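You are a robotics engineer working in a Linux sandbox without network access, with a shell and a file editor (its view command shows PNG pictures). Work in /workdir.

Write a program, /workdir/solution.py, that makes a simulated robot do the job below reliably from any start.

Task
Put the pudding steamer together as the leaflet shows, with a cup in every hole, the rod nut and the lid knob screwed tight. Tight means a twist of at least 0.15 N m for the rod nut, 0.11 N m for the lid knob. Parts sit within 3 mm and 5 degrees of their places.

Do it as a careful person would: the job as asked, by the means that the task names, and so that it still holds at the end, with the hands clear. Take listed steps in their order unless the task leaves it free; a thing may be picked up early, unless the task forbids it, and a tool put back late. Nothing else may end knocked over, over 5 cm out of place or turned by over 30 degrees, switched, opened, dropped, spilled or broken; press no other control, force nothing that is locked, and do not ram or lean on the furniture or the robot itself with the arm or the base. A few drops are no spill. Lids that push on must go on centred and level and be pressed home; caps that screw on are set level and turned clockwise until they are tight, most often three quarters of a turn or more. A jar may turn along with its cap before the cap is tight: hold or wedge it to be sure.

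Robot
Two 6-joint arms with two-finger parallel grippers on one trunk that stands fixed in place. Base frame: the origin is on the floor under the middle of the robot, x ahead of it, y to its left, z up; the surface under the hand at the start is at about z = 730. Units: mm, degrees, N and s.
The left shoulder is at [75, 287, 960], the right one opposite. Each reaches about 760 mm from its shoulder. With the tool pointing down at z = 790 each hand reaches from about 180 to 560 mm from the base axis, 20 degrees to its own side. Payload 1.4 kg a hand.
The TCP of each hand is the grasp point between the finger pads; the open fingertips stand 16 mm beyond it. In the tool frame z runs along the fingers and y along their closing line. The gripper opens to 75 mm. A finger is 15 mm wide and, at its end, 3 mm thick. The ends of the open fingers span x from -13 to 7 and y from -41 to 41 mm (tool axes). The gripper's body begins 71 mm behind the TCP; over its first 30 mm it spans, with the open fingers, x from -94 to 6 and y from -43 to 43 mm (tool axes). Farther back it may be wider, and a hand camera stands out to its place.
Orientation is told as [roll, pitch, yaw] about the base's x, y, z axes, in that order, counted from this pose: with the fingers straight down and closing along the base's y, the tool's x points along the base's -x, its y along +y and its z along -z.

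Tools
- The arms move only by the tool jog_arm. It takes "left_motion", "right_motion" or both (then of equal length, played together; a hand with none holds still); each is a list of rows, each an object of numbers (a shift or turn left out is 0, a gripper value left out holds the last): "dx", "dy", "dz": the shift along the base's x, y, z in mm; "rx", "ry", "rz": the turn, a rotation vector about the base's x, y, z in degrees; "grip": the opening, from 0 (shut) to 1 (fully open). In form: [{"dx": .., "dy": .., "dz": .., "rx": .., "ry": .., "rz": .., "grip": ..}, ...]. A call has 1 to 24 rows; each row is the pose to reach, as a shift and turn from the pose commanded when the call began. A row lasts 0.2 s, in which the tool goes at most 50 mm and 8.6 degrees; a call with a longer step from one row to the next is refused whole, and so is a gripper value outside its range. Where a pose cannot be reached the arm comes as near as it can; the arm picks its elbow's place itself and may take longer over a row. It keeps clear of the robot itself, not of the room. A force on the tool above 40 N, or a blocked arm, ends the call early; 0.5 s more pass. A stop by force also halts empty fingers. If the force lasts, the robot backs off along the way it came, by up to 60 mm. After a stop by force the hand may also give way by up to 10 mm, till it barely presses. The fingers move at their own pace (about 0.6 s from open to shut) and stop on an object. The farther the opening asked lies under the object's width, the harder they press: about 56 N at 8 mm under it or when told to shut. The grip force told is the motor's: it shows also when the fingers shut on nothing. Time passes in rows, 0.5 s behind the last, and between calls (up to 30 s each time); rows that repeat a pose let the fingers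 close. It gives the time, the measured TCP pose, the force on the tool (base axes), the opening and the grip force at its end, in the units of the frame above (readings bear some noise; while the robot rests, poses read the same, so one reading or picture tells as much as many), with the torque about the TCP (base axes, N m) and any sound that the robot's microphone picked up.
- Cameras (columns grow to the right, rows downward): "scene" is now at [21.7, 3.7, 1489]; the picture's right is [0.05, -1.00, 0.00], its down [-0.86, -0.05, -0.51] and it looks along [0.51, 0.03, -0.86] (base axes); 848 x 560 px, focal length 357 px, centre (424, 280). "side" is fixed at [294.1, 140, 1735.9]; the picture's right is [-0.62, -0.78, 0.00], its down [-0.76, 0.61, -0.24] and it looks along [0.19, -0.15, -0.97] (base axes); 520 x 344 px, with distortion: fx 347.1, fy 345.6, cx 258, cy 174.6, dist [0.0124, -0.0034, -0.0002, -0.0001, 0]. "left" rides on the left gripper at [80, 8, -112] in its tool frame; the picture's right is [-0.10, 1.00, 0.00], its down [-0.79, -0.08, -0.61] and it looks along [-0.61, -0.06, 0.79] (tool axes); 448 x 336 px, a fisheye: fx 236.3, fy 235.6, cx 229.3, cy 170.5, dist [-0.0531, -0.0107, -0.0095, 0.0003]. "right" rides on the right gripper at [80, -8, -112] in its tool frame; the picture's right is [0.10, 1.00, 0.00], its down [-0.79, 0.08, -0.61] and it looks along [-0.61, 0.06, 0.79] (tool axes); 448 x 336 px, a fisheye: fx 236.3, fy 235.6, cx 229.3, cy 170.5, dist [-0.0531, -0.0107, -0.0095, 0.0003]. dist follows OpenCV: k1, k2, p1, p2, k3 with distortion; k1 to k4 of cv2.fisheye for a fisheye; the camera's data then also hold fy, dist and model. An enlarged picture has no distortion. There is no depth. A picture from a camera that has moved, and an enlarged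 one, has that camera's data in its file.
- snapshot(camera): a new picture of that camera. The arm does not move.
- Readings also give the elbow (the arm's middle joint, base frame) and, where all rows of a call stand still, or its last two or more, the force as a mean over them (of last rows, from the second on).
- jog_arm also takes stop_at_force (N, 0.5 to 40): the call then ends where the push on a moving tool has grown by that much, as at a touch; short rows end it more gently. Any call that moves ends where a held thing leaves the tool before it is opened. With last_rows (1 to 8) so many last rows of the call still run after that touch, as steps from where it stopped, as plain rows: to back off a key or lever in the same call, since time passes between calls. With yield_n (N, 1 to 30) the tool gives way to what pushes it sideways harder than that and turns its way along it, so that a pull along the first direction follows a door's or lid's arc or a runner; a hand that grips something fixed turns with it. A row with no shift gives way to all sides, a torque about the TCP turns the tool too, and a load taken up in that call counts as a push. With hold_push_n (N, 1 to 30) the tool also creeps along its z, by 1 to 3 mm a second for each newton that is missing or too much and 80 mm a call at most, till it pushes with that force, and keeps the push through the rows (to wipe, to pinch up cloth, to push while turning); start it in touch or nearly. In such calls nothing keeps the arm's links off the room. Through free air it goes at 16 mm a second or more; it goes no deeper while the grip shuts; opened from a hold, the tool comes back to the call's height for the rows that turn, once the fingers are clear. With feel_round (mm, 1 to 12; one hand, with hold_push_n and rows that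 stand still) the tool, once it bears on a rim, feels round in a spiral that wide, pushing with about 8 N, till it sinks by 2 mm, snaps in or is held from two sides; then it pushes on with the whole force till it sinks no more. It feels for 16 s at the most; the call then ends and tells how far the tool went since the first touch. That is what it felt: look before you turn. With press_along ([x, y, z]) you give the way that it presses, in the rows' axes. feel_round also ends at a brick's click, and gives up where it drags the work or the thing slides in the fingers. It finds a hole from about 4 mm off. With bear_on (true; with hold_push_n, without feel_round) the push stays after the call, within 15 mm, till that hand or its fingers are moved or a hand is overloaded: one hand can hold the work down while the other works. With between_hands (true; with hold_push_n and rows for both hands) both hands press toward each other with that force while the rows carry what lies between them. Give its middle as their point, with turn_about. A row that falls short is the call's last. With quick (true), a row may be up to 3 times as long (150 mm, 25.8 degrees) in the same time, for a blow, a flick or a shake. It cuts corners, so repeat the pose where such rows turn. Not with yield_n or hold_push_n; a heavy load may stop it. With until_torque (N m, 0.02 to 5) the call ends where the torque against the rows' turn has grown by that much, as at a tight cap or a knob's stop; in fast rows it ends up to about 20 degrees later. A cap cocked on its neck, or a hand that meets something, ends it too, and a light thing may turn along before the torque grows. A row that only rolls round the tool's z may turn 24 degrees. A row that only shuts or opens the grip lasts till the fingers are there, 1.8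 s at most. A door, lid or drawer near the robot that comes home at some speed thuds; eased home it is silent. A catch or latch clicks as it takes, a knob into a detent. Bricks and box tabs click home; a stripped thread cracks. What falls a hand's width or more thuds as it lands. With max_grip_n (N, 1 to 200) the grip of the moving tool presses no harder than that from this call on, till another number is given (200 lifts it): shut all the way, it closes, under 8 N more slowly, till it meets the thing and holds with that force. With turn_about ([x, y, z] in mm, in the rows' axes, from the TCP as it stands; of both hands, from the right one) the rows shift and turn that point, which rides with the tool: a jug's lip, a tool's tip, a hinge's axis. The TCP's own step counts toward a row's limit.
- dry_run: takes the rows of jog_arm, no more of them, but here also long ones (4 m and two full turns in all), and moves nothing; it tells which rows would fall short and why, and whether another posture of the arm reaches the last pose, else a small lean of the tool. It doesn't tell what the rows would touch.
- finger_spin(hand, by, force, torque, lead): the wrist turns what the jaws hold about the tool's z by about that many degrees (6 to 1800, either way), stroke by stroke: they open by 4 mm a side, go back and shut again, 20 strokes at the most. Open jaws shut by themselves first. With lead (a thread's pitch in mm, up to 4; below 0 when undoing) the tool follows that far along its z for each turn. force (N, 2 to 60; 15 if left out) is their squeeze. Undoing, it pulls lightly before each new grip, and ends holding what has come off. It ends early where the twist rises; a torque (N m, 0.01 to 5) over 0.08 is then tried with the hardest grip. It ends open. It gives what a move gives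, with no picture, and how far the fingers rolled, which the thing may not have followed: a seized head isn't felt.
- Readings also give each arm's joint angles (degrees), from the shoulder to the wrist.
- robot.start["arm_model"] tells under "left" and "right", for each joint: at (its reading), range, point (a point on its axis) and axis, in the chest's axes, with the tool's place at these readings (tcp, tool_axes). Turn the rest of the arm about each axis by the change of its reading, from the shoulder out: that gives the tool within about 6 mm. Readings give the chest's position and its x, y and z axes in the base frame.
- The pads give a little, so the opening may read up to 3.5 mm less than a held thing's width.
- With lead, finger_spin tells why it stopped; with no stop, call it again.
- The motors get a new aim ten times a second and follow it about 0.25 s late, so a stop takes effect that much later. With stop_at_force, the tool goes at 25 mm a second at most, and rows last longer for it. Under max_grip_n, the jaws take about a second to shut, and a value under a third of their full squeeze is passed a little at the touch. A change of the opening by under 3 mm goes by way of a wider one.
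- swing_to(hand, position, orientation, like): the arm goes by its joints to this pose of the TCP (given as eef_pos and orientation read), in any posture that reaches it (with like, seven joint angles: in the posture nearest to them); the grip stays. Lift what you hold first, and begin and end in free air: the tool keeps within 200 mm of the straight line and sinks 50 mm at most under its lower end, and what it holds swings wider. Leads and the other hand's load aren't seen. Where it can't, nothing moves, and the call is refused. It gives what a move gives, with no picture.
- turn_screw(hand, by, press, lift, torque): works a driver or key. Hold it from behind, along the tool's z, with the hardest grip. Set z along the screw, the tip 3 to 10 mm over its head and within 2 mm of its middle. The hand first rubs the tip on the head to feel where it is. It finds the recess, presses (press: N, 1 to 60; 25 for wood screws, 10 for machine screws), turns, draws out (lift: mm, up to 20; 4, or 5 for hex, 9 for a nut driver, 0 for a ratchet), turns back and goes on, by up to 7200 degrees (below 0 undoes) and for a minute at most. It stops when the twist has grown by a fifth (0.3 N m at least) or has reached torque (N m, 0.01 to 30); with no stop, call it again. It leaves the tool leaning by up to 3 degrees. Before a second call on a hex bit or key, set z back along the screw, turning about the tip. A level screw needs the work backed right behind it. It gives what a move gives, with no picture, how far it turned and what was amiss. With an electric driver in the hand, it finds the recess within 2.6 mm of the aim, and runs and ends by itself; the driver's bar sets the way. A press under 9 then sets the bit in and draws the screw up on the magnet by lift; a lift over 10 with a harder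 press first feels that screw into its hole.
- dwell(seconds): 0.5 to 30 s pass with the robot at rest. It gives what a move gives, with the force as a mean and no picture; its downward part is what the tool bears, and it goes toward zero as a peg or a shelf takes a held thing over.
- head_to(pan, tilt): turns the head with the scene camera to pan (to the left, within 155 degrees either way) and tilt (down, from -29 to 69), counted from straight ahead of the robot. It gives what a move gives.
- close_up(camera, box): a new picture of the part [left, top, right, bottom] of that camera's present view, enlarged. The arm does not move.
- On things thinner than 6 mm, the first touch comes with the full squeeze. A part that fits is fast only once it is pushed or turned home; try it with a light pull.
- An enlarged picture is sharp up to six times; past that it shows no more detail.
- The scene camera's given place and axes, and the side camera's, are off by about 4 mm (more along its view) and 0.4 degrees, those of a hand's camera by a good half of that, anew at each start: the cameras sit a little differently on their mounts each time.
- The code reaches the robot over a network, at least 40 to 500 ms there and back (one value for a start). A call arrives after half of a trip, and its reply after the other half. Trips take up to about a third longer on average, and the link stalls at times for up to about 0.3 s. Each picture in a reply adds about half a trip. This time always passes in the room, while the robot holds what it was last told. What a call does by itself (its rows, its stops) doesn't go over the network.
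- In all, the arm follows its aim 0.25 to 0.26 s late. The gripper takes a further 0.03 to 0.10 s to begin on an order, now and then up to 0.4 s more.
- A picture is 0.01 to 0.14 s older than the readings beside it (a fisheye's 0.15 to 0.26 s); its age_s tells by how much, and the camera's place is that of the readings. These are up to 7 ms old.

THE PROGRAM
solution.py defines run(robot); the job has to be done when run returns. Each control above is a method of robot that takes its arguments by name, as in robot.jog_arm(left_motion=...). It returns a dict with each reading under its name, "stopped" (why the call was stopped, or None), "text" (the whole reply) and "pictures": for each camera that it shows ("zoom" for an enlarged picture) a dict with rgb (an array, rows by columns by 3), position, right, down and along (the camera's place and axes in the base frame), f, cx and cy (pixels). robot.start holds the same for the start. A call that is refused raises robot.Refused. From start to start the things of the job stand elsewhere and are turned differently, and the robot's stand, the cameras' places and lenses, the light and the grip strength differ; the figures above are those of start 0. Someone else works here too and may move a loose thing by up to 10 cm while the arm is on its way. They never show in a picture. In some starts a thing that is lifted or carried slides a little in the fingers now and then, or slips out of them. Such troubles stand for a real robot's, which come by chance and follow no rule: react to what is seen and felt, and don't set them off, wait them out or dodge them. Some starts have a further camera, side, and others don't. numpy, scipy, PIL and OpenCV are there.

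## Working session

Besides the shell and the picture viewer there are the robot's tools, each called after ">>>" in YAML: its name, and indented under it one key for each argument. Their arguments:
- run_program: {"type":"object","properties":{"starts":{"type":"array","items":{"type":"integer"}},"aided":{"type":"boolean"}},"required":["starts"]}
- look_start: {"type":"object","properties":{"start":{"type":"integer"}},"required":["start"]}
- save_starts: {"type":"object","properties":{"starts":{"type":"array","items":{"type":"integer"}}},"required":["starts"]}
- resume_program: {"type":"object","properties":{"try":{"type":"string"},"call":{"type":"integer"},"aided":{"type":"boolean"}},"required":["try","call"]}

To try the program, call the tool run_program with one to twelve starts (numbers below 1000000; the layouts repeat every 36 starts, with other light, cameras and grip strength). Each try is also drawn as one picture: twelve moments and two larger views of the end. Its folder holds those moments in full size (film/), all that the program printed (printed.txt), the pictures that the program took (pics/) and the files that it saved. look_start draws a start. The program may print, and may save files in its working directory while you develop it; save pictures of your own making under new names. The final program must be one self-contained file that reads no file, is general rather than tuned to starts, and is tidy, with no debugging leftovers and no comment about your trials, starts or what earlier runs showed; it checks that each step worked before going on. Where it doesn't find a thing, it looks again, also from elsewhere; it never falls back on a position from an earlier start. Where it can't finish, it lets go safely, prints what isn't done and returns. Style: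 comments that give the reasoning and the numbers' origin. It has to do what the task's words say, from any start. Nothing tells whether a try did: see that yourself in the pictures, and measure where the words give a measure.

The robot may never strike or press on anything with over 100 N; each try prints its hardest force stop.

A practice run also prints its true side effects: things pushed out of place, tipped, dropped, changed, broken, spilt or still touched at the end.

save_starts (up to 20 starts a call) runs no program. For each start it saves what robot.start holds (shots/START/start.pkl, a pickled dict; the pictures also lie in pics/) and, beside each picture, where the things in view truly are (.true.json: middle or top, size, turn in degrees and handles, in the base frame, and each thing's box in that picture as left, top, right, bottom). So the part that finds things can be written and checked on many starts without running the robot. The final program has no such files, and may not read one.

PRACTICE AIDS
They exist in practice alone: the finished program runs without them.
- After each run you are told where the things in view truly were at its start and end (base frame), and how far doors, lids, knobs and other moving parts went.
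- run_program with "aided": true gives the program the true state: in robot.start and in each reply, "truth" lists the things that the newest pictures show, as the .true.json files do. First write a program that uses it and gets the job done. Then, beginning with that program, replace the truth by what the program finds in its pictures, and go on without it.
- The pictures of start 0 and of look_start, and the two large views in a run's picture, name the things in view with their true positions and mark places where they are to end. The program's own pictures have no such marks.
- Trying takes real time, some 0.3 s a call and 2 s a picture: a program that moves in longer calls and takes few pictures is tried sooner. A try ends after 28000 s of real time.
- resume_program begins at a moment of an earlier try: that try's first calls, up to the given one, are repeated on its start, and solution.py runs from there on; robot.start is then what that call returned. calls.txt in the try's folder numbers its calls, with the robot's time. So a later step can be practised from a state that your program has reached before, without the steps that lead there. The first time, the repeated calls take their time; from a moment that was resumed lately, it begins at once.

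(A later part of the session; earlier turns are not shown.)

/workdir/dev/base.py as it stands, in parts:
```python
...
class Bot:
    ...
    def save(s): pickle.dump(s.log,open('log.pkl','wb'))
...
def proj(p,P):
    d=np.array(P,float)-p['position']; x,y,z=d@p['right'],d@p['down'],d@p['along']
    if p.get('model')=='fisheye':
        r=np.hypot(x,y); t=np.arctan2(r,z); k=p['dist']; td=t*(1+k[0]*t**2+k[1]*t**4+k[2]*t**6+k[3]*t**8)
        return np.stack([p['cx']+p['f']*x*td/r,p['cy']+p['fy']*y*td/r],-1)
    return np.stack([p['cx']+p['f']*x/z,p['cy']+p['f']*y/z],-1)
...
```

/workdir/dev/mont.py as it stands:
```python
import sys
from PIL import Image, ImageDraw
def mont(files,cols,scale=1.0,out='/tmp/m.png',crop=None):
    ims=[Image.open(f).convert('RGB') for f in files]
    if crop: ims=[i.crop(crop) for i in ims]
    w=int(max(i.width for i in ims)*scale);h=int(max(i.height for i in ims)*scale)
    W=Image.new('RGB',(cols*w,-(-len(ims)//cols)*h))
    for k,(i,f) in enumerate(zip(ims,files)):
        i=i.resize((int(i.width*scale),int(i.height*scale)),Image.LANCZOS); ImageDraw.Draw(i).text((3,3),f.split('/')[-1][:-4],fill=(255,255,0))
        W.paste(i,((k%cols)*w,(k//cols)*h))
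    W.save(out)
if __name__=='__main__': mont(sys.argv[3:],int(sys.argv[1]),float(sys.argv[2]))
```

>>> run_program:
  starts: [1,3,8,10,12,15,16,17,18,19]
  aided: true

```text
start 1: the program ran to its end; ended at 14 s after 18 calls; force stops 0; side effects: none; picture: runs/010_start1/film.png
truly, at the start (base frame, mm): steamer pan middle [590.0, -70.0, 765.0], turned -90.0 degrees; footed tier middle [368.0, -82.0, 784.0], turned 111.0 degrees; spacer tube middle [393.0, -262.0, 762.0], turned -87.0 degrees; flat tier middle [611.0, -279.0, 750.0], turned 115.0 degrees; pudding cup middle [365.0, 220.0, 758.0], turned -130.0 degrees; pudding cup middle [325.0, 133.0, 751.0], turned -45.0 degrees; pudding cup middle [382.0, 51.0, 758.0], turned 90.0 degrees; pudding cup middle [463.0, 213.0, 758.0], turned 90.0 degrees; pudding cup middle [463.0, 132.0, 758.0], turned 90.0 degrees; pudding cup middle [463.0, 51.0, 758.0], turned 90.0 degrees; domed lid middle [595.0, 152.0, 791.0], turned 90.0 degrees; rod nut middle [351.0, -423.0, 739.0], turned 151.0 degrees; lid knob middle [477.0, -244.0, 756.0], turned -112.0 degrees; steamer board middle [515.0, -70.0, 741.0], turned -90.0 degrees; folded maroon t-shirt middle [535.0, -523.0, 761.0], turned -89.0 degrees; folded grey t-shirt middle [543.0, -518.0, 740.0], turned -91.0 degrees
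truly, at the end (base frame, mm): steamer pan middle [590.0, -70.0, 765.0], turned -90.0 degrees; footed tier middle [368.0, -82.0, 784.0], turned 111.0 degrees; spacer tube middle [393.0, -262.0, 762.0], turned -87.0 degrees; flat tier middle [611.0, -279.0, 750.0], turned 115.0 degrees; pudding cup middle [365.0, 220.0, 758.0], turned -130.0 degrees; pudding cup middle [325.0, 133.0, 751.0], turned -45.0 degrees; pudding cup middle [382.0, 51.0, 758.0], turned 90.0 degrees; pudding cup middle [463.0, 213.0, 758.0], turned 90.0 degrees; pudding cup middle [463.0, 132.0, 758.0], turned 90.0 degrees; pudding cup middle [463.0, 51.0, 758.0], turned 90.0 degrees; domed lid middle [595.0, 152.0, 791.0], turned 90.0 degrees; rod nut middle [351.0, -423.0, 739.0], turned 151.0 degrees; lid knob middle [477.0, -244.0, 756.0], turned -112.0 degrees; green t-shirt middle [486.0, 390.0, 760.0], its own corners (two of the hem, then the upper outer ends) [[507.0, 435.0, 736.0], [473.0, 383.0, 761.0], [575.0, 479.0, 736.0], [403.0, 420.0, 735.0]], the middle of its top edge [583.0, 310.0, 737.0], 20% lying open; folded maroon t-shirt middle [535.0, -523.0, 761.0], turned -89.0 degrees; folded grey t-shirt middle [543.0, -518.0, 740.0], turned -91.0 degrees

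start 3: the program ran to its end; ended at 12 s after 17 calls; force stops 0; side effects: none; picture: runs/010_start3/film.png
truly, at the start (base frame, mm): steamer pan middle [490.0, -70.0, 765.0], turned -90.0 degrees; footed tier middle [298.0, -94.0, 788.0], turned 26.0 degrees; spacer tube middle [229.0, 94.0, 750.0], turned 30.0 degrees; flat tier middle [531.0, -287.0, 750.0], turned -120.0 degrees; pudding cup middle [219.0, 228.0, 751.0], turned 142.0 degrees; pudding cup middle [285.0, 164.0, 758.0], turned -13.0 degrees; pudding cup middle [282.0, 51.0, 758.0], turned 90.0 degrees; pudding cup middle [363.0, 213.0, 758.0], turned 90.0 degrees; pudding cup middle [363.0, 132.0, 758.0], turned 90.0 degrees; pudding cup middle [363.0, 51.0, 758.0], turned 90.0 degrees; domed lid middle [495.0, 152.0, 791.0], turned 90.0 degrees; rod nut middle [222.0, -222.0, 739.0], turned -48.0 degrees; lid knob middle [382.0, -329.0, 756.0], turned -135.0 degrees; steamer board middle [415.0, -70.0, 741.0], turned -90.0 degrees; folded maroon t-shirt middle [435.0, -523.0, 761.0], turned -89.0 degrees; folded grey t-shirt middle [443.0, -518.0, 740.0], turned -91.0 degrees
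truly, at the end (base frame, mm): steamer pan middle [490.0, -70.0, 765.0], turned -90.0 degrees; footed tier middle [298.0, -94.0, 788.0], turned 26.0 degrees; spacer tube middle [229.0, 94.0, 750.0], turned 30.0 degrees; flat tier middle [531.0, -287.0, 750.0], turned -120.0 degrees; pudding cup middle [219.0, 228.0, 751.0], turned 142.0 degrees; pudding cup middle [285.0, 164.0, 758.0], turned -13.0 degrees; pudding cup middle [282.0, 51.0, 758.0], turned 90.0 degrees; pudding cup middle [363.0, 213.0, 758.0], turned 90.0 degrees; pudding cup middle [363.0, 132.0, 758.0], turned 90.0 degrees; pudding cup middle [363.0, 51.0, 758.0], turned 90.0 degrees; domed lid middle [495.0, 152.0, 791.0], turned 90.0 degrees; rod nut middle [222.0, -222.0, 739.0], turned -48.0 degrees; lid knob middle [382.0, -329.0, 756.0], turned -135.0 degrees; green t-shirt middle [386.0, 390.0, 760.0], its own corners (two of the hem, then the upper outer ends) [[407.0, 435.0, 736.0], [373.0, 383.0, 761.0], [475.0, 479.0, 736.0], [303.0, 420.0, 735.0]], the middle of its top edge [483.0, 310.0, 737.0], 20% lying open; folded maroon t-shirt middle [435.0, -523.0, 761.0], turned -89.0 degrees; folded grey t-shirt middle [443.0, -518.0, 740.0], turned -91.0 degrees

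start 8: the program ran to its end; ended at 16 s after 18 calls; force stops 0; side effects: none; picture: runs/010_start8/film.png
truly, at the start (base frame, mm): steamer pan middle [693.0, 38.0, 765.0], turned -90.0 degrees; footed tier middle [514.0, 3.0, 788.0], turned -87.0 degrees; spacer tube middle [566.0, -232.0, 762.0], turned -101.0 degrees; flat tier middle [694.0, -184.0, 750.0], turned -90.0 degrees; pudding cup middle [483.0, 319.0, 758.0], turned 90.0 degrees; pudding cup middle [418.0, 244.0, 751.0], turned -139.0 degrees; pudding cup middle [454.0, 150.0, 758.0], turned -175.0 degrees; pudding cup middle [564.0, 320.0, 758.0], turned 90.0 degrees; pudding cup middle [564.0, 239.0, 758.0], turned 90.0 degrees; pudding cup middle [530.0, 157.0, 758.0], turned -13.0 degrees; domed lid middle [696.0, 260.0, 791.0], turned 90.0 degrees; rod nut middle [456.0, -222.0, 751.0], turned 55.0 degrees; lid knob middle [429.0, -116.0, 744.0], turned -160.0 degrees; green t-shirt middle [586.0, 490.0, 760.0], its own corners (two of the hem, then the upper outer ends) [[607.0, 535.0, 736.0], [573.0, 483.0, 761.0], [675.0, 579.0, 736.0], [503.0, 520.0, 735.0]], the middle of its top edge [683.0, 410.0, 737.0], 20% lying open; steamer board middle [618.0, 37.0, 741.0], turned -90.0 degrees
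truly, at the end (base frame, mm): steamer pan middle [693.0, 38.0, 765.0], turned -90.0 degrees; footed tier middle [514.0, 3.0, 788.0], turned -87.0 degrees; spacer tube middle [566.0, -232.0, 762.0], turned -101.0 degrees; flat tier middle [694.0, -184.0, 750.0], turned -90.0 degrees; pudding cup middle [483.0, 319.0, 758.0], turned 90.0 degrees; pudding cup middle [418.0, 244.0, 751.0], turned -139.0 degrees; pudding cup middle [454.0, 150.0, 758.0], turned -175.0 degrees; pudding cup middle [564.0, 320.0, 758.0], turned 90.0 degrees; pudding cup middle [564.0, 239.0, 758.0], turned 90.0 degrees; pudding cup middle [530.0, 157.0, 758.0], turned -13.0 degrees; domed lid middle [696.0, 260.0, 791.0], turned 90.0 degrees; rod nut middle [456.0, -222.0, 751.0], turned 55.0 degrees; lid knob middle [429.0, -116.0, 744.0], turned -160.0 degrees; green t-shirt middle [586.0, 490.0, 760.0], its own corners (two of the hem, then the upper outer ends) [[607.0, 535.0, 736.0], [573.0, 483.0, 761.0], [675.0, 579.0, 736.0], [503.0, 520.0, 735.0]], the middle of its top edge [683.0, 410.0, 737.0], 20% lying open

start 10: the program ran to its end; ended at 13 s after 17 calls; force stops 0; side effects: none; picture: runs/010_start10/film.png
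truly, at the start (base frame, mm): steamer pan middle [490.0, -120.0, 765.0], turned -90.0 degrees; footed tier middle [323.0, -110.0, 788.0], turned -90.0 degrees; spacer tube middle [322.0, -235.0, 762.0], turned 59.0 degrees; flat tier middle [490.0, -342.0, 750.0], turned -90.0 degrees; pudding cup middle [282.0, 163.0, 758.0], turned 90.0 degrees; pudding cup middle [282.0, 82.0, 758.0], turned 90.0 degrees; pudding cup middle [282.0, 1.0, 758.0], turned 90.0 degrees; pudding cup middle [344.0, 159.0, 758.0], turned -85.0 degrees; pudding cup middle [373.0, 90.0, 758.0], turned -179.0 degrees; pudding cup middle [363.0, 1.0, 758.0], turned 90.0 degrees; domed lid middle [501.0, 83.0, 791.0], turned -97.0 degrees; rod nut middle [217.0, -326.0, 742.0], turned 79.0 degrees; lid knob middle [225.0, -219.0, 744.0], turned -11.0 degrees; steamer board middle [415.0, -120.0, 741.0], turned -90.0 degrees; green t-shirt middle [386.0, 340.0, 760.0], its own corners (two of the hem, then the upper outer ends) [[407.0, 385.0, 736.0], [373.0, 333.0, 761.0], [475.0, 429.0, 736.0], [303.0, 370.0, 735.0]], the middle of its top edge [483.0, 260.0, 737.0], 20% lying open; folded maroon t-shirt middle [435.0, -573.0, 761.0], turned -89.0 degrees
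truly, at the end (base frame, mm): steamer pan middle [490.0, -120.0, 765.0], turned -90.0 degrees; footed tier middle [323.0, -110.0, 788.0], turned -90.0 degrees; spacer tube middle [322.0, -235.0, 762.0], turned 59.0 degrees; flat tier middle [490.0, -342.0, 750.0], turned -90.0 degrees; pudding cup middle [282.0, 163.0, 758.0], turned 90.0 degrees; pudding cup middle [282.0, 82.0, 758.0], turned 90.0 degrees; pudding cup middle [282.0, 1.0, 758.0], turned 90.0 degrees; pudding cup middle [344.0, 159.0, 758.0], turned -85.0 degrees; pudding cup middle [373.0, 90.0, 758.0], turned -179.0 degrees; pudding cup middle [363.0, 1.0, 758.0], turned 90.0 degrees; domed lid middle [501.0, 83.0, 791.0], turned -97.0 degrees; rod nut middle [217.0, -326.0, 742.0], turned 79.0 degrees; lid knob middle [225.0, -219.0, 744.0], turned -11.0 degrees; green t-shirt middle [386.0, 340.0, 760.0], its own corners (two of the hem, then the upper outer ends) [[407.0, 385.0, 736.0], [373.0, 333.0, 761.0], [475.0, 429.0, 736.0], [303.0, 370.0, 735.0]], the middle of its top edge [483.0, 260.0, 737.0], 20% lying open; folded maroon t-shirt middle [435.0, -573.0, 761.0], turned -89.0 degrees; folded grey t-shirt middle [443.0, -568.0, 740.0], turned -91.0 degrees

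start 12: the program ran to its end; ended at 16 s after 18 calls; force stops 0; side effects: none; picture: runs/010_start12/film.png
truly, at the start (base frame, mm): steamer pan middle [640.0, 30.0, 765.0], turned -90.0 degrees; footed tier middle [473.0, 40.0, 788.0], turned -90.0 degrees; spacer tube middle [613.0, -98.0, 762.0], turned -56.0 degrees; flat tier middle [640.0, -192.0, 750.0], turned -90.0 degrees; pudding cup middle [373.0, 317.0, 751.0], turned 127.0 degrees; pudding cup middle [462.0, 207.0, 758.0], turned 174.0 degrees; pudding cup middle [471.0, -88.0, 758.0], turned 43.0 degrees; pudding cup middle [480.0, 314.0, 758.0], turned -159.0 degrees; pudding cup middle [543.0, 207.0, 758.0], turned 98.0 degrees; pudding cup middle [376.0, -126.0, 751.0], turned -103.0 degrees; domed lid middle [687.0, 252.0, 791.0], turned -173.0 degrees; rod nut middle [508.0, -167.0, 751.0], turned -111.0 degrees; lid knob middle [513.0, -256.0, 756.0], turned -143.0 degrees; green t-shirt middle [536.0, 490.0, 760.0], its own corners (two of the hem, then the upper outer ends) [[557.0, 535.0, 736.0], [523.0, 483.0, 761.0], [625.0, 579.0, 736.0], [453.0, 520.0, 735.0]], the middle of its top edge [633.0, 410.0, 737.0], 20% lying open; folded maroon t-shirt middle [585.0, -423.0, 761.0], turned -89.0 degrees; folded grey t-shirt middle [593.0, -418.0, 740.0], turned -91.0 degrees
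truly, at the end (base frame, mm): steamer pan middle [640.0, 30.0, 765.0], turned -90.0 degrees; footed tier middle [473.0, 40.0, 788.0], turned -90.0 degrees; spacer tube middle [613.0, -98.0, 762.0], turned -56.0 degrees; flat tier middle [640.0, -192.0, 750.0], turned -90.0 degrees; pudding cup middle [373.0, 317.0, 751.0], turned 127.0 degrees; pudding cup middle [462.0, 207.0, 758.0], turned 174.0 degrees; pudding cup middle [471.0, -88.0, 758.0], turned 43.0 degrees; pudding cup middle [480.0, 314.0, 758.0], turned -159.0 degrees; pudding cup middle [543.0, 207.0, 758.0], turned 98.0 degrees; pudding cup middle [376.0, -126.0, 751.0], turned -103.0 degrees; domed lid middle [687.0, 252.0, 791.0], turned -173.0 degrees; rod nut middle [508.0, -167.0, 751.0], turned -111.0 degrees; lid knob middle [513.0, -256.0, 756.0], turned -143.0 degrees; green t-shirt middle [536.0, 490.0, 760.0], its own corners (two of the hem, then the upper outer ends) [[557.0, 535.0, 736.0], [523.0, 483.0, 761.0], [625.0, 579.0, 736.0], [453.0, 520.0, 735.0]], the middle of its top edge [633.0, 410.0, 737.0], 20% lying open; folded maroon t-shirt middle [585.0, -423.0, 761.0], turned -89.0 degrees; folded grey t-shirt middle [593.0, -418.0, 740.0], turned -91.0 degrees

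start 15: the program ran to its end; ended at 10 s after 17 calls; force stops 0; side effects: none; picture: runs/010_start15/film.png
truly, at the start (base frame, mm): steamer pan middle [577.0, -65.0, 765.0], turned -89.0 degrees; footed tier middle [410.0, -57.0, 788.0], turned -89.0 degrees; spacer tube middle [463.0, -230.0, 762.0], turned 35.0 degrees; flat tier middle [580.0, -287.0, 750.0], turned -89.0 degrees; pudding cup middle [365.0, 215.0, 758.0], turned 91.0 degrees; pudding cup middle [366.0, 134.0, 758.0], turned 91.0 degrees; pudding cup middle [367.0, 53.0, 758.0], turned 91.0 degrees; pudding cup middle [446.0, 216.0, 758.0], turned 91.0 degrees; pudding cup middle [447.0, 135.0, 758.0], turned 91.0 degrees; pudding cup middle [448.0, 54.0, 758.0], turned 91.0 degrees; domed lid middle [579.0, 157.0, 791.0], turned 91.0 degrees; rod nut middle [404.0, -334.0, 751.0], turned -121.0 degrees; lid knob middle [320.0, -212.0, 745.0], turned -115.0 degrees; green t-shirt middle [436.0, 390.0, 760.0], its own corners (two of the hem, then the upper outer ends) [[457.0, 435.0, 736.0], [423.0, 383.0, 761.0], [525.0, 479.0, 736.0], [353.0, 420.0, 735.0]], the middle of its top edge [533.0, 310.0, 737.0], 20% lying open; steamer board middle [502.0, -66.0, 741.0], turned -89.0 degrees; wash tray middle [562.0, 390.0, 755.0], turned -90.0 degrees
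truly, at the end (base frame, mm): steamer pan middle [577.0, -65.0, 765.0], turned -89.0 degrees; footed tier middle [410.0, -57.0, 788.0], turned -89.0 degrees; spacer tube middle [463.0, -230.0, 762.0], turned 35.0 degrees; flat tier middle [580.0, -287.0, 750.0], turned -89.0 degrees; pudding cup middle [365.0, 215.0, 758.0], turned 91.0 degrees; pudding cup middle [366.0, 134.0, 758.0], turned 91.0 degrees; pudding cup middle [367.0, 53.0, 758.0], turned 91.0 degrees; pudding cup middle [446.0, 216.0, 758.0], turned 91.0 degrees; pudding cup middle [447.0, 135.0, 758.0], turned 91.0 degrees; pudding cup middle [448.0, 54.0, 758.0], turned 91.0 degrees; domed lid middle [579.0, 157.0, 791.0], turned 91.0 degrees; rod nut middle [404.0, -334.0, 751.0], turned -121.0 degrees; lid knob middle [320.0, -212.0, 745.0], turned -115.0 degrees; green t-shirt middle [436.0, 390.0, 760.0], its own corners (two of the hem, then the upper outer ends) [[457.0, 435.0, 736.0], [423.0, 383.0, 761.0], [525.0, 479.0, 736.0], [353.0, 420.0, 735.0]], the middle of its top edge [533.0, 310.0, 737.0], 20% lying open; folded maroon t-shirt middle [485.0, -523.0, 761.0], turned -89.0 degrees; folded grey t-shirt middle [493.0, -518.0, 740.0], turned -91.0 degrees

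start 16: the program ran to its end; ended at 12 s after 18 calls; force stops 0; side effects: none; picture: runs/010_start16/film.png
truly, at the start (base frame, mm): steamer pan middle [659.0, -45.0, 765.0], turned 86.0 degrees; footed tier middle [473.0, -60.0, 788.0], turned -90.0 degrees; spacer tube middle [370.0, -257.0, 750.0], turned 163.0 degrees; flat tier middle [637.0, -252.0, 750.0], turned -91.0 degrees; pudding cup middle [377.0, 204.0, 751.0], turned -60.0 degrees; pudding cup middle [432.0, 132.0, 758.0], turned 90.0 degrees; pudding cup middle [368.0, 56.0, 751.0], turned 77.0 degrees; pudding cup middle [513.0, 213.0, 758.0], turned 90.0 degrees; pudding cup middle [513.0, 132.0, 758.0], turned 90.0 degrees; pudding cup middle [513.0, 51.0, 758.0], turned 90.0 degrees; domed lid middle [655.0, 160.0, 791.0], turned 92.0 degrees; rod nut middle [377.0, -112.0, 739.0], turned 165.0 degrees; lid knob middle [523.0, -304.0, 756.0], turned -14.0 degrees; green t-shirt middle [536.0, 390.0, 760.0], its own corners (two of the hem, then the upper outer ends) [[557.0, 435.0, 736.0], [523.0, 383.0, 761.0], [625.0, 479.0, 736.0], [453.0, 420.0, 735.0]], the middle of its top edge [633.0, 310.0, 737.0], 20% lying open; steamer board middle [565.0, -70.0, 741.0], turned -90.0 degrees; wash tray middle [662.0, 390.0, 755.0], turned -90.0 degrees
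truly, at the end (base frame, mm): steamer pan middle [659.0, -45.0, 765.0], turned 86.0 degrees; footed tier middle [473.0, -60.0, 788.0], turned -90.0 degrees; spacer tube middle [370.0, -257.0, 750.0], turned 163.0 degrees; flat tier middle [637.0, -252.0, 750.0], turned -91.0 degrees; pudding cup middle [377.0, 204.0, 751.0], turned -60.0 degrees; pudding cup middle [432.0, 132.0, 758.0], turned 90.0 degrees; pudding cup middle [368.0, 56.0, 751.0], turned 77.0 degrees; pudding cup middle [513.0, 213.0, 758.0], turned 90.0 degrees; pudding cup middle [513.0, 132.0, 758.0], turned 90.0 degrees; pudding cup middle [513.0, 51.0, 758.0], turned 90.0 degrees; domed lid middle [655.0, 160.0, 791.0], turned 92.0 degrees; rod nut middle [377.0, -112.0, 739.0], turned 165.0 degrees; lid knob middle [523.0, -304.0, 756.0], turned -14.0 degrees; green t-shirt middle [536.0, 390.0, 760.0], its own corners (two of the hem, then the upper outer ends) [[557.0, 435.0, 736.0], [523.0, 383.0, 761.0], [625.0, 479.0, 736.0], [453.0, 420.0, 735.0]], the middle of its top edge [633.0, 310.0, 737.0], 20% lying open; folded maroon t-shirt middle [585.0, -523.0, 761.0], turned -89.0 degrees

start 17: the program ran to its end; ended at 15 s after 18 calls; force stops 0; side effects: none; picture: runs/010_start17/film.png
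truly, at the start (base frame, mm): steamer pan middle [641.0, -126.0, 765.0], turned 92.0 degrees; footed tier middle [423.0, -110.0, 788.0], turned -90.0 degrees; spacer tube middle [373.0, -479.0, 750.0], turned -12.0 degrees; flat tier middle [590.0, -342.0, 750.0], turned -90.0 degrees; pudding cup middle [359.0, 180.0, 758.0], turned -66.0 degrees; pudding cup middle [356.0, 99.0, 758.0], turned -149.0 degrees; pudding cup middle [382.0, 1.0, 758.0], turned 90.0 degrees; pudding cup middle [442.0, 162.0, 758.0], turned -53.0 degrees; pudding cup middle [463.0, 82.0, 758.0], turned 90.0 degrees; pudding cup middle [323.0, -251.0, 751.0], turned 76.0 degrees; domed lid middle [595.0, 102.0, 791.0], turned 90.0 degrees; rod nut middle [475.0, -308.0, 751.0], turned 27.0 degrees; lid knob middle [401.0, -334.0, 756.0], turned -52.0 degrees; green t-shirt middle [486.0, 340.0, 760.0], its own corners (two of the hem, then the upper outer ends) [[507.0, 385.0, 736.0], [473.0, 333.0, 761.0], [575.0, 429.0, 736.0], [403.0, 370.0, 735.0]], the middle of its top edge [583.0, 260.0, 737.0], 20% lying open; steamer board middle [515.0, -120.0, 741.0], turned -90.0 degrees; wash tray middle [612.0, 340.0, 755.0], turned -90.0 degrees
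truly, at the end (base frame, mm): steamer pan middle [641.0, -126.0, 765.0], turned 92.0 degrees; footed tier middle [423.0, -110.0, 788.0], turned -90.0 degrees; spacer tube middle [373.0, -479.0, 750.0], turned -12.0 degrees; flat tier middle [590.0, -342.0, 750.0], turned -90.0 degrees; pudding cup middle [359.0, 180.0, 758.0], turned -66.0 degrees; pudding cup middle [356.0, 99.0, 758.0], turned -149.0 degrees; pudding cup middle [382.0, 1.0, 758.0], turned 90.0 degrees; pudding cup middle [442.0, 162.0, 758.0], turned -53.0 degrees; pudding cup middle [463.0, 82.0, 758.0], turned 90.0 degrees; pudding cup middle [323.0, -251.0, 751.0], turned 76.0 degrees; domed lid middle [595.0, 102.0, 791.0], turned 90.0 degrees; rod nut middle [475.0, -308.0, 751.0], turned 27.0 degrees; lid knob middle [401.0, -334.0, 756.0], turned -52.0 degrees; green t-shirt middle [486.0, 340.0, 760.0], its own corners (two of the hem, then the upper outer ends) [[507.0, 385.0, 736.0], [473.0, 333.0, 761.0], [575.0, 429.0, 736.0], [403.0, 370.0, 735.0]], the middle of its top edge [583.0, 260.0, 737.0], 20% lying open; folded maroon t-shirt middle [535.0, -573.0, 761.0], turned -89.0 degrees; folded grey t-shirt middle [543.0, -568.0, 740.0], turned -91.0 degrees

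start 18: the program ran to its end; ended at 18 s after 18 calls; force stops 0; side effects: none; picture: runs/010_start18/film.png
truly, at the start (base frame, mm): steamer pan middle [540.0, 30.0, 765.0], turned -90.0 degrees; footed tier middle [373.0, 40.0, 788.0], turned -90.0 degrees; spacer tube middle [366.0, -80.0, 762.0], turned -159.0 degrees; flat tier middle [457.0, -202.0, 750.0], turned -93.0 degrees; pudding cup middle [277.0, 320.0, 752.0], turned 69.0 degrees; pudding cup middle [338.0, 243.0, 758.0], turned -8.0 degrees; pudding cup middle [270.0, 156.0, 751.0], turned -141.0 degrees; pudding cup middle [413.0, 313.0, 758.0], turned 90.0 degrees; pudding cup middle [413.0, 232.0, 758.0], turned 90.0 degrees; pudding cup middle [413.0, 151.0, 758.0], turned 90.0 degrees; domed lid middle [545.0, 252.0, 791.0], turned 90.0 degrees; rod nut middle [602.0, -259.0, 751.0], turned 115.0 degrees; lid knob middle [296.0, -286.0, 756.0], turned 35.0 degrees; steamer board middle [465.0, 30.0, 741.0], turned -90.0 degrees; folded maroon t-shirt middle [485.0, -423.0, 761.0], turned -89.0 degrees; folded grey t-shirt middle [493.0, -418.0, 740.0], turned -91.0 degrees
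truly, at the end (base frame, mm): steamer pan middle [540.0, 30.0, 765.0], turned -90.0 degrees; footed tier middle [373.0, 40.0, 788.0], turned -90.0 degrees; spacer tube middle [366.0, -80.0, 762.0], turned -159.0 degrees; flat tier middle [457.0, -202.0, 750.0], turned -93.0 degrees; pudding cup middle [277.0, 320.0, 752.0], turned 69.0 degrees; pudding cup middle [338.0, 243.0, 758.0], turned -8.0 degrees; pudding cup middle [270.0, 156.0, 751.0], turned -141.0 degrees; pudding cup middle [413.0, 313.0, 758.0], turned 90.0 degrees; pudding cup middle [413.0, 232.0, 758.0], turned 90.0 degrees; pudding cup middle [413.0, 151.0, 758.0], turned 90.0 degrees; domed lid middle [545.0, 252.0, 791.0], turned 90.0 degrees; rod nut middle [602.0, -259.0, 751.0], turned 115.0 degrees; lid knob middle [296.0, -286.0, 756.0], turned 35.0 degrees; green t-shirt middle [436.0, 490.0, 760.0], its own corners (two of the hem, then the upper outer ends) [[457.0, 535.0, 736.0], [423.0, 483.0, 761.0], [525.0, 579.0, 736.0], [353.0, 520.0, 735.0]], the middle of its top edge [533.0, 410.0, 737.0], 20% lying open; folded maroon t-shirt middle [485.0, -423.0, 761.0], turned -89.0 degrees; folded grey t-shirt middle [493.0, -418.0, 740.0], turned -91.0 degrees

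start 19: the program ran to its end; ended at 9 s after 17 calls; force stops 0; side effects: none; picture: runs/010_start19/film.png
truly, at the start (base frame, mm): steamer pan middle [590.0, -70.0, 765.0], turned -90.0 degrees; footed tier middle [404.0, -86.0, 788.0], turned -17.0 degrees; spacer tube middle [337.0, -352.0, 750.0], turned 109.0 degrees; flat tier middle [590.0, -292.0, 750.0], turned -90.0 degrees; pudding cup middle [313.0, 205.0, 751.0], turned 39.0 degrees; pudding cup middle [382.0, 132.0, 758.0], turned 90.0 degrees; pudding cup middle [382.0, 51.0, 758.0], turned 90.0 degrees; pudding cup middle [463.0, 213.0, 758.0], turned 90.0 degrees; pudding cup middle [478.0, 122.0, 758.0], turned -173.0 degrees; pudding cup middle [463.0, 51.0, 758.0], turned 90.0 degrees; domed lid middle [619.0, 151.0, 791.0], turned 169.0 degrees; rod nut middle [329.0, -403.0, 739.0], turned 92.0 degrees; lid knob middle [432.0, -211.0, 756.0], turned -111.0 degrees; green t-shirt middle [486.0, 390.0, 760.0], its own corners (two of the hem, then the upper outer ends) [[507.0, 435.0, 736.0], [473.0, 383.0, 761.0], [575.0, 479.0, 736.0], [403.0, 420.0, 735.0]], the middle of its top edge [583.0, 310.0, 737.0], 20% lying open; steamer board middle [515.0, -70.0, 741.0], turned -90.0 degrees; wash tray middle [612.0, 390.0, 755.0], turned -90.0 degrees
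truly, at the end (base frame, mm): steamer pan middle [590.0, -70.0, 765.0], turned -90.0 degrees; footed tier middle [404.0, -86.0, 788.0], turned -17.0 degrees; spacer tube middle [337.0, -352.0, 750.0], turned 109.0 degrees; flat tier middle [590.0, -292.0, 750.0], turned -90.0 degrees; pudding cup middle [313.0, 205.0, 751.0], turned 39.0 degrees; pudding cup middle [382.0, 132.0, 758.0], turned 90.0 degrees; pudding cup middle [382.0, 51.0, 758.0], turned 90.0 degrees; pudding cup middle [463.0, 213.0, 758.0], turned 90.0 degrees; pudding cup middle [478.0, 122.0, 758.0], turned -173.0 degrees; pudding cup middle [463.0, 51.0, 758.0], turned 90.0 degrees; domed lid middle [619.0, 151.0, 791.0], turned 169.0 degrees; rod nut middle [329.0, -403.0, 739.0], turned 92.0 degrees; lid knob middle [432.0, -211.0, 756.0], turned -111.0 degrees; green t-shirt middle [486.0, 390.0, 760.0], its own corners (two of the hem, then the upper outer ends) [[507.0, 435.0, 736.0], [473.0, 383.0, 761.0], [575.0, 479.0, 736.0], [403.0, 420.0, 735.0]], the middle of its top edge [583.0, 310.0, 737.0], 20% lying open; folded maroon t-shirt middle [535.0, -523.0, 761.0], turned -89.0 degrees; folded grey t-shirt middle [543.0, -518.0, 740.0], turned -91.0 degrees
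```

```bash
cd /workdir; rm -f /tmp/m*.png; cat > dev/odd.py <<'EOF'
from base import *
import glob,cv2
from PIL import Image,ImageDraw
ims=[]
for d in sorted(glob.glob('../runs/009_*')+glob.glob('../runs/010_*')):
    truth=pickle.load(open(d+'/scene.pkl','rb'))['truth']
    Z=[pickle.load(open(f,'rb')) for f in glob.glob(d+'/z_*.pkl')]
    for t in truth:
        if t.get('tilt',0)>2 and 'shirt' not in t['name'] and 'footed' not in t['name']:
            p=min(Z,key=lambda p:np.linalg.norm(proj(p,t['centre'])-[424,280])); u,v=proj(p,t['centre']).astype(int)
            im=Image.fromarray(p['rgb'][v-130:v+130,u-130:u+130]); ImageDraw.Draw(im).text((3,3),f"{d.split('start')[1]} {t['name']} t{t['tilt']} y{t['yaw']} z{t['foot_top_z']}",fill=(255,255,0)); ims.append(im)
W=Image.new('RGB',(260*5,260*((len(ims)+4)//5)))
for k,i in enumerate(ims): W.paste(i,(k%5*260,k//5*260))
W.save('/tmp/m.png')
EOF
cd dev; python3 odd.py; cp /tmp/m.png /tmp/m1.png; python3 mont.py 2 0.8 ../runs/010_start12/tile{0,1,2,3}.png;  cp /tmp/m.png /tmp/m2.png
```

```text
(no output)
```

View /tmp/m1.png

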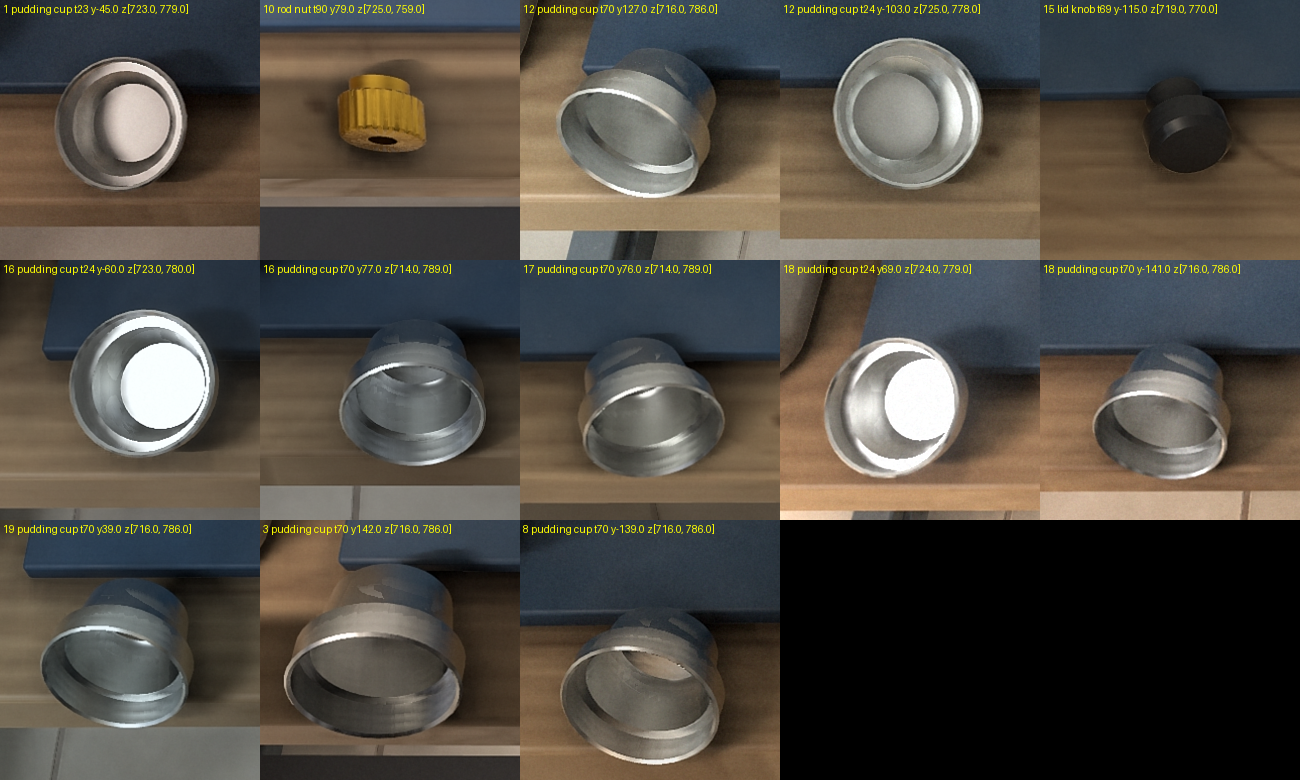

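View /tmp/m2.png

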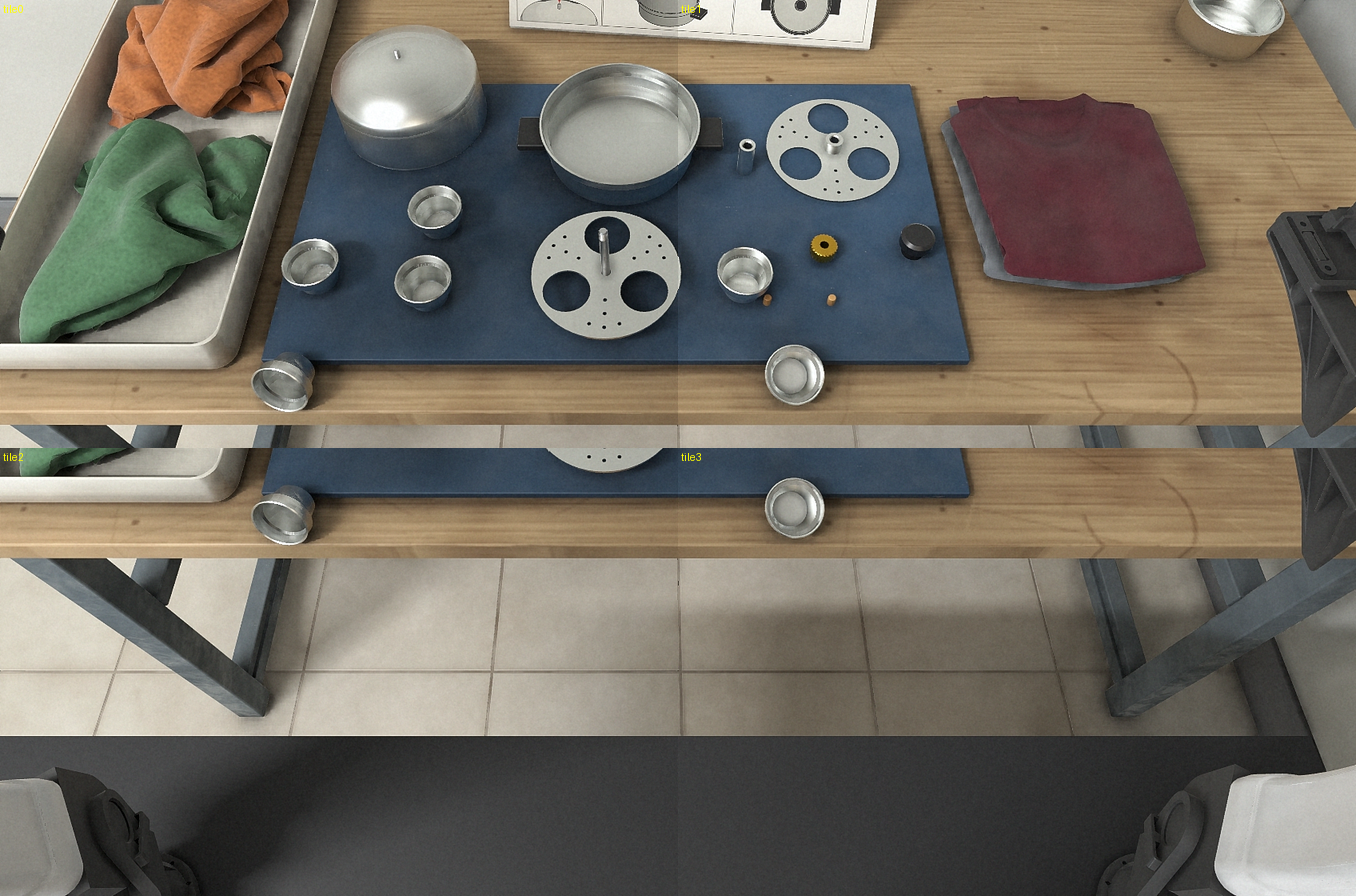

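```bash
cd /workdir/dev; python3 err0.py 2>&1 | grep -A1 "off+grav+toolp+toolr+base" ; cat err3.py | head -60; cat ../runs/006_start6/solution.py; tail -50 ../runs/006_start6/printed.txt
```

```text
004_start6 left 32 off+grav+toolp+toolr+base [0.89 0.71 0.67 0.12 0.13 0.18] 
      [-0.5 -0.3  1.   1.1  0.6  0.8  0.1 -0.1  0.6  1.1  6.5  0.3 -0.2  1.1  0.1  0.1 -0.7  4.8 -3.7  5.6  0.4 -0.7 -0.6]
--
004_start6 right 35 off+grav+toolp+toolr+base [0.78 1.38 0.66 0.14 0.17 0.12] 
      [-1.1 -1.4  1.7  3.4 -0.6 -2.4  0.1 -0.4  1.2  1.1  4.3  2.2 -0.8 -2.8 -0.1 -0.2 -1.8 11.7  8.3 -2.7 -0.  -0.5  0.7]
--
004_start0 left 32 off+grav+toolp+toolr+base [0.76 0.61 0.42 0.09 0.08 0.13] 
      [ 0.4 -0.2  1.  -1.1  1.3  1.3  0.  -0.2  0.5  0.8  4.5  1.  -1.1 -0.9  0.  -0.  -0.5 -0.2  0.   4.9  0.1 -0.8  0.1]
--
004_start0 right 34 off+grav+toolp+toolr+base [0.49 0.59 0.46 0.08 0.14 0.13] 
      [ 0.  -0.6  1.1 -0.4  0.7  0.6  0.1 -0.2  0.5  1.4  2.3  0.6 -1.3 -1.2 -0.2 -0.   1.6  1.9  1.5  2.4 -0.1 -0.7  0.3]
from fit0 import *
from PIL import Image
run='004_start6'; D=f'../runs/{run}/'
res=pickle.load(open(D+'res.pkl','rb'))
truth=pickle.load(open(D+'scene.pkl','rb'))['truth']+[dict(name='steamer board',centre=[515,-20,741],yaw=-90)]
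E=scene_edges(truth)
Et=move(pose(np.eye(3),[423,-10,742]),tier(25))
p=pickle.load(open(D+'left10.pkl','rb')); a=draw(p,E,res['left',10]['cam'],2.5)
p=pickle.load(open(D+'left10z.pkl','rb')); b=draw(p,Et,res['left',10]['cam'],840/448)
Image.fromarray(np.hstack([a,b])).save('/tmp/m.png')
import sys,os; sys.path.insert(0,'/workdir/dev')
from base import *
def run(robot):
    b=Bot(robot)
    park={h:pose(DOWN,[230,s*430,1000]) for h,s in (('left',1),('right',-1))}
    for h in park: goto(b,h,park[h])
    b.call('head_to',pan=0,tilt=55)
    r=b.call('snapshot',camera='scene'); p=keep(b,r,'scene'); truth=r['truth']
    def th(n,i=0): return np.array([t for t in truth if t['name']==n][i]['centre'])
    def zoom(h,P,size,name,p):
        u,v=proj(p,P); w=max(37,236*size/np.linalg.norm(P-p['position']))
        keep(b,b.call('close_up',camera=h,box=[int(max(0,u-w)),int(max(0,v-w)),int(min(447,u+w)),int(min(335,v+w))]),name)
    def view(h,P,name,size,back=45,up=55,tilt=28,extra=()):
        s=1 if h=='left' else -1
        psi=np.degrees(np.arctan2(P[1]-300*s,P[0]-60)); e=Rz(psi)@[1,0,0]
        T=pose(tool(psi,tilt),P-back*e+[0,0,up]); H=T.copy(); H[2,3]=920
        goto(b,h,H); b.line(h,T); b.call('dwell',seconds=.5)
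        p=keep(b,b.call('snapshot',camera=h),name); zoom(h,P,size,name+'z',p)
        for i,(Q,sz) in enumerate(extra): zoom(h,Q,sz,name+f'z{i}',p)
        b.line(h,H)
    view('right',th('spacer tube'),'tube',35,up=25,back=35)
    view('right',th('rod nut'),'nut',30,up=25,back=30,tilt=28)
    view('right',th('flat tier'),'flat',90,up=50,back=20,tilt=25,extra=[(th('flat tier')+[0,0,3],25)])
    view('right',th('steamer pan'),'pan',100,up=110,back=50,tilt=30)
    view('right',th('footed tier'),'foot',90,up=85,back=40,tilt=25,extra=[(th('footed tier')+[0,0,38],20)])
    view('right',th('lid knob'),'knob',30,up=35,back=20,tilt=20)
    # gripper seen from the head
    for i,T in enumerate([pose(tool(90,0),[400,-100,1000]),pose(tool(80,40),[400,0,1000]),pose(tool(0,40),[450,-150,1000])]):
        goto(b,'right',T); p=b.call('snapshot',camera='scene')['pictures']['scene']; u,v=proj(p,T[:3,3]-80*T[:3,2])
        keep(b,b.call('close_up',camera='scene',box=[int(u-135),int(v-90),int(u+135),int(v+90)]),f'grip{i}')
    for g in (1,.5,.1,0):
        b.path('right',[b.cmd['right']],grip=g); print(g,b.r['right_width'],b.r['right_gripper_force'])
        p=keep(b,b.call('snapshot',camera='right'),f'fing{g}'); 
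        keep(b,b.call('close_up',camera='right',box=[140,110,330,260]),f'fing{g}z')
    b.path('right',[b.cmd['right']],grip=1)
    goto(b,'right',park['right'])
    view('left',th('domed lid')+[0,0,20],'lid',100,up=65,back=30,tilt=30,extra=[(th('domed lid')+[0,0,43],20)])
    view('left',th('pudding cup',1),'cup',45,up=40,back=35,tilt=25)
    goto(b,'left',park['left'])
    b.save()
Traceback (most recent call last):
  File "solution.py", line 29, in run
    goto(b,'right',T); p=b.call('snapshot',camera='scene')['pictures']['scene']; u,v=proj(p,T[:3,3]-80*T[:3,2])
    ~~~~^^^^^^^^^^^^^
  File "/workdir/dev/base.py", line 76, in goto
    q=ik(h,T); assert ok(q),q
                      ~~^^^
AssertionError: [ 35.67  36.03  52.37  91.6   90.   -54.33]
```

```bash
cd /workdir; rm -f /tmp/m*.png; python3 dev/mont.py 4 0.9 runs/008_start6/{fleft,fleft1,fleft0.3,fleft0,s0z0,s1z0,s2z0,s3z0}.png; python3 - <<'EOF'
import pickle,numpy as np
for n in range(20):
    s=pickle.load(open(f'/workdir/shots/{n}/start.pkl','rb')); print(n,s['chest position'],np.round(s['chest axes'],3).tolist()[0],list(s['pictures']),end='; ')
EOF
```

```text
0 [0.0, -0.1, 960.0] [1.0, 0.0, 0.0] ['scene', 'right', 'left', 'side']; 1 [-0.1, -0.0, 959.8] [1.0, 0.0, 0.0] ['scene', 'right', 'left', 'side']; 2 [-0.2, -0.1, 959.8] [1.0, 0.0, 0.0] ['scene', 'right', 'left', 'side']; 3 [0.0, 0.0, 959.9] [1.0, 0.0, 0.0] ['scene', 'right', 'left', 'side']; 4 [-0.1, -0.1, 960.0] [1.0, 0.0, 0.0] ['scene', 'right', 'left', 'side']; 5 [-0.0, 0.0, 960.1] [1.0, 0.0, 0.0] ['scene', 'right', 'left', 'side']; 6 [0.1, 0.1, 960.1] [1.0, 0.0, 0.0] ['scene', 'right', 'left', 'side']; 7 [0.1, 0.1, 960.0] [1.0, 0.0, 0.0] ['scene', 'right', 'left', 'side']; 8 [-0.1, -0.0, 959.9] [1.0, 0.0, 0.0] ['scene', 'right', 'left', 'side'];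 9 [-0.0, 0.1, 959.9] [1.0, 0.0, 0.0] ['scene', 'right', 'left', 'side']; 10 [-0.0, 0.1, 959.9] [1.0, 0.0, 0.0] ['scene', 'right', 'left', 'side']; 11 [-0.2, 0.1, 960.0] [1.0, 0.0, 0.0] ['scene', 'right', 'left', 'side']; 12 [0.0, 0.1, 960.0] [1.0, 0.0, 0.0] ['scene', 'right', 'left', 'side']; 13 [0.0, -0.1, 959.9] [1.0, 0.0, 0.0] ['scene', 'right', 'left', 'side']; 14 [0.2, -0.1, 960.1] [1.0, 0.0, 0.0] ['scene', 'right', 'left', 'side']; 15 [-0.1, -0.0, 959.9] [1.0, 0.0, 0.0] ['scene', 'right', 'left', 'side']; 16 [0.1, -0.0, 959.9] [1.0, 0.0, 0.0] ['scene', 'right', 'left', 'side']; 17 [0.0, -0.3, 959.8] [1.0, 0.0, 0.0] ['scene', 'right', 'left', 'side']; 18 [-0.1, 0.1, 959.9] [1.0, 0.0, 0.0] ['scene', 'right', 'left', 'side']; 19 [-0.0, 0.2, 960.2] [1.0, 0.0, 0.0] ['scene', 'right', 'left', 'side']; 
```

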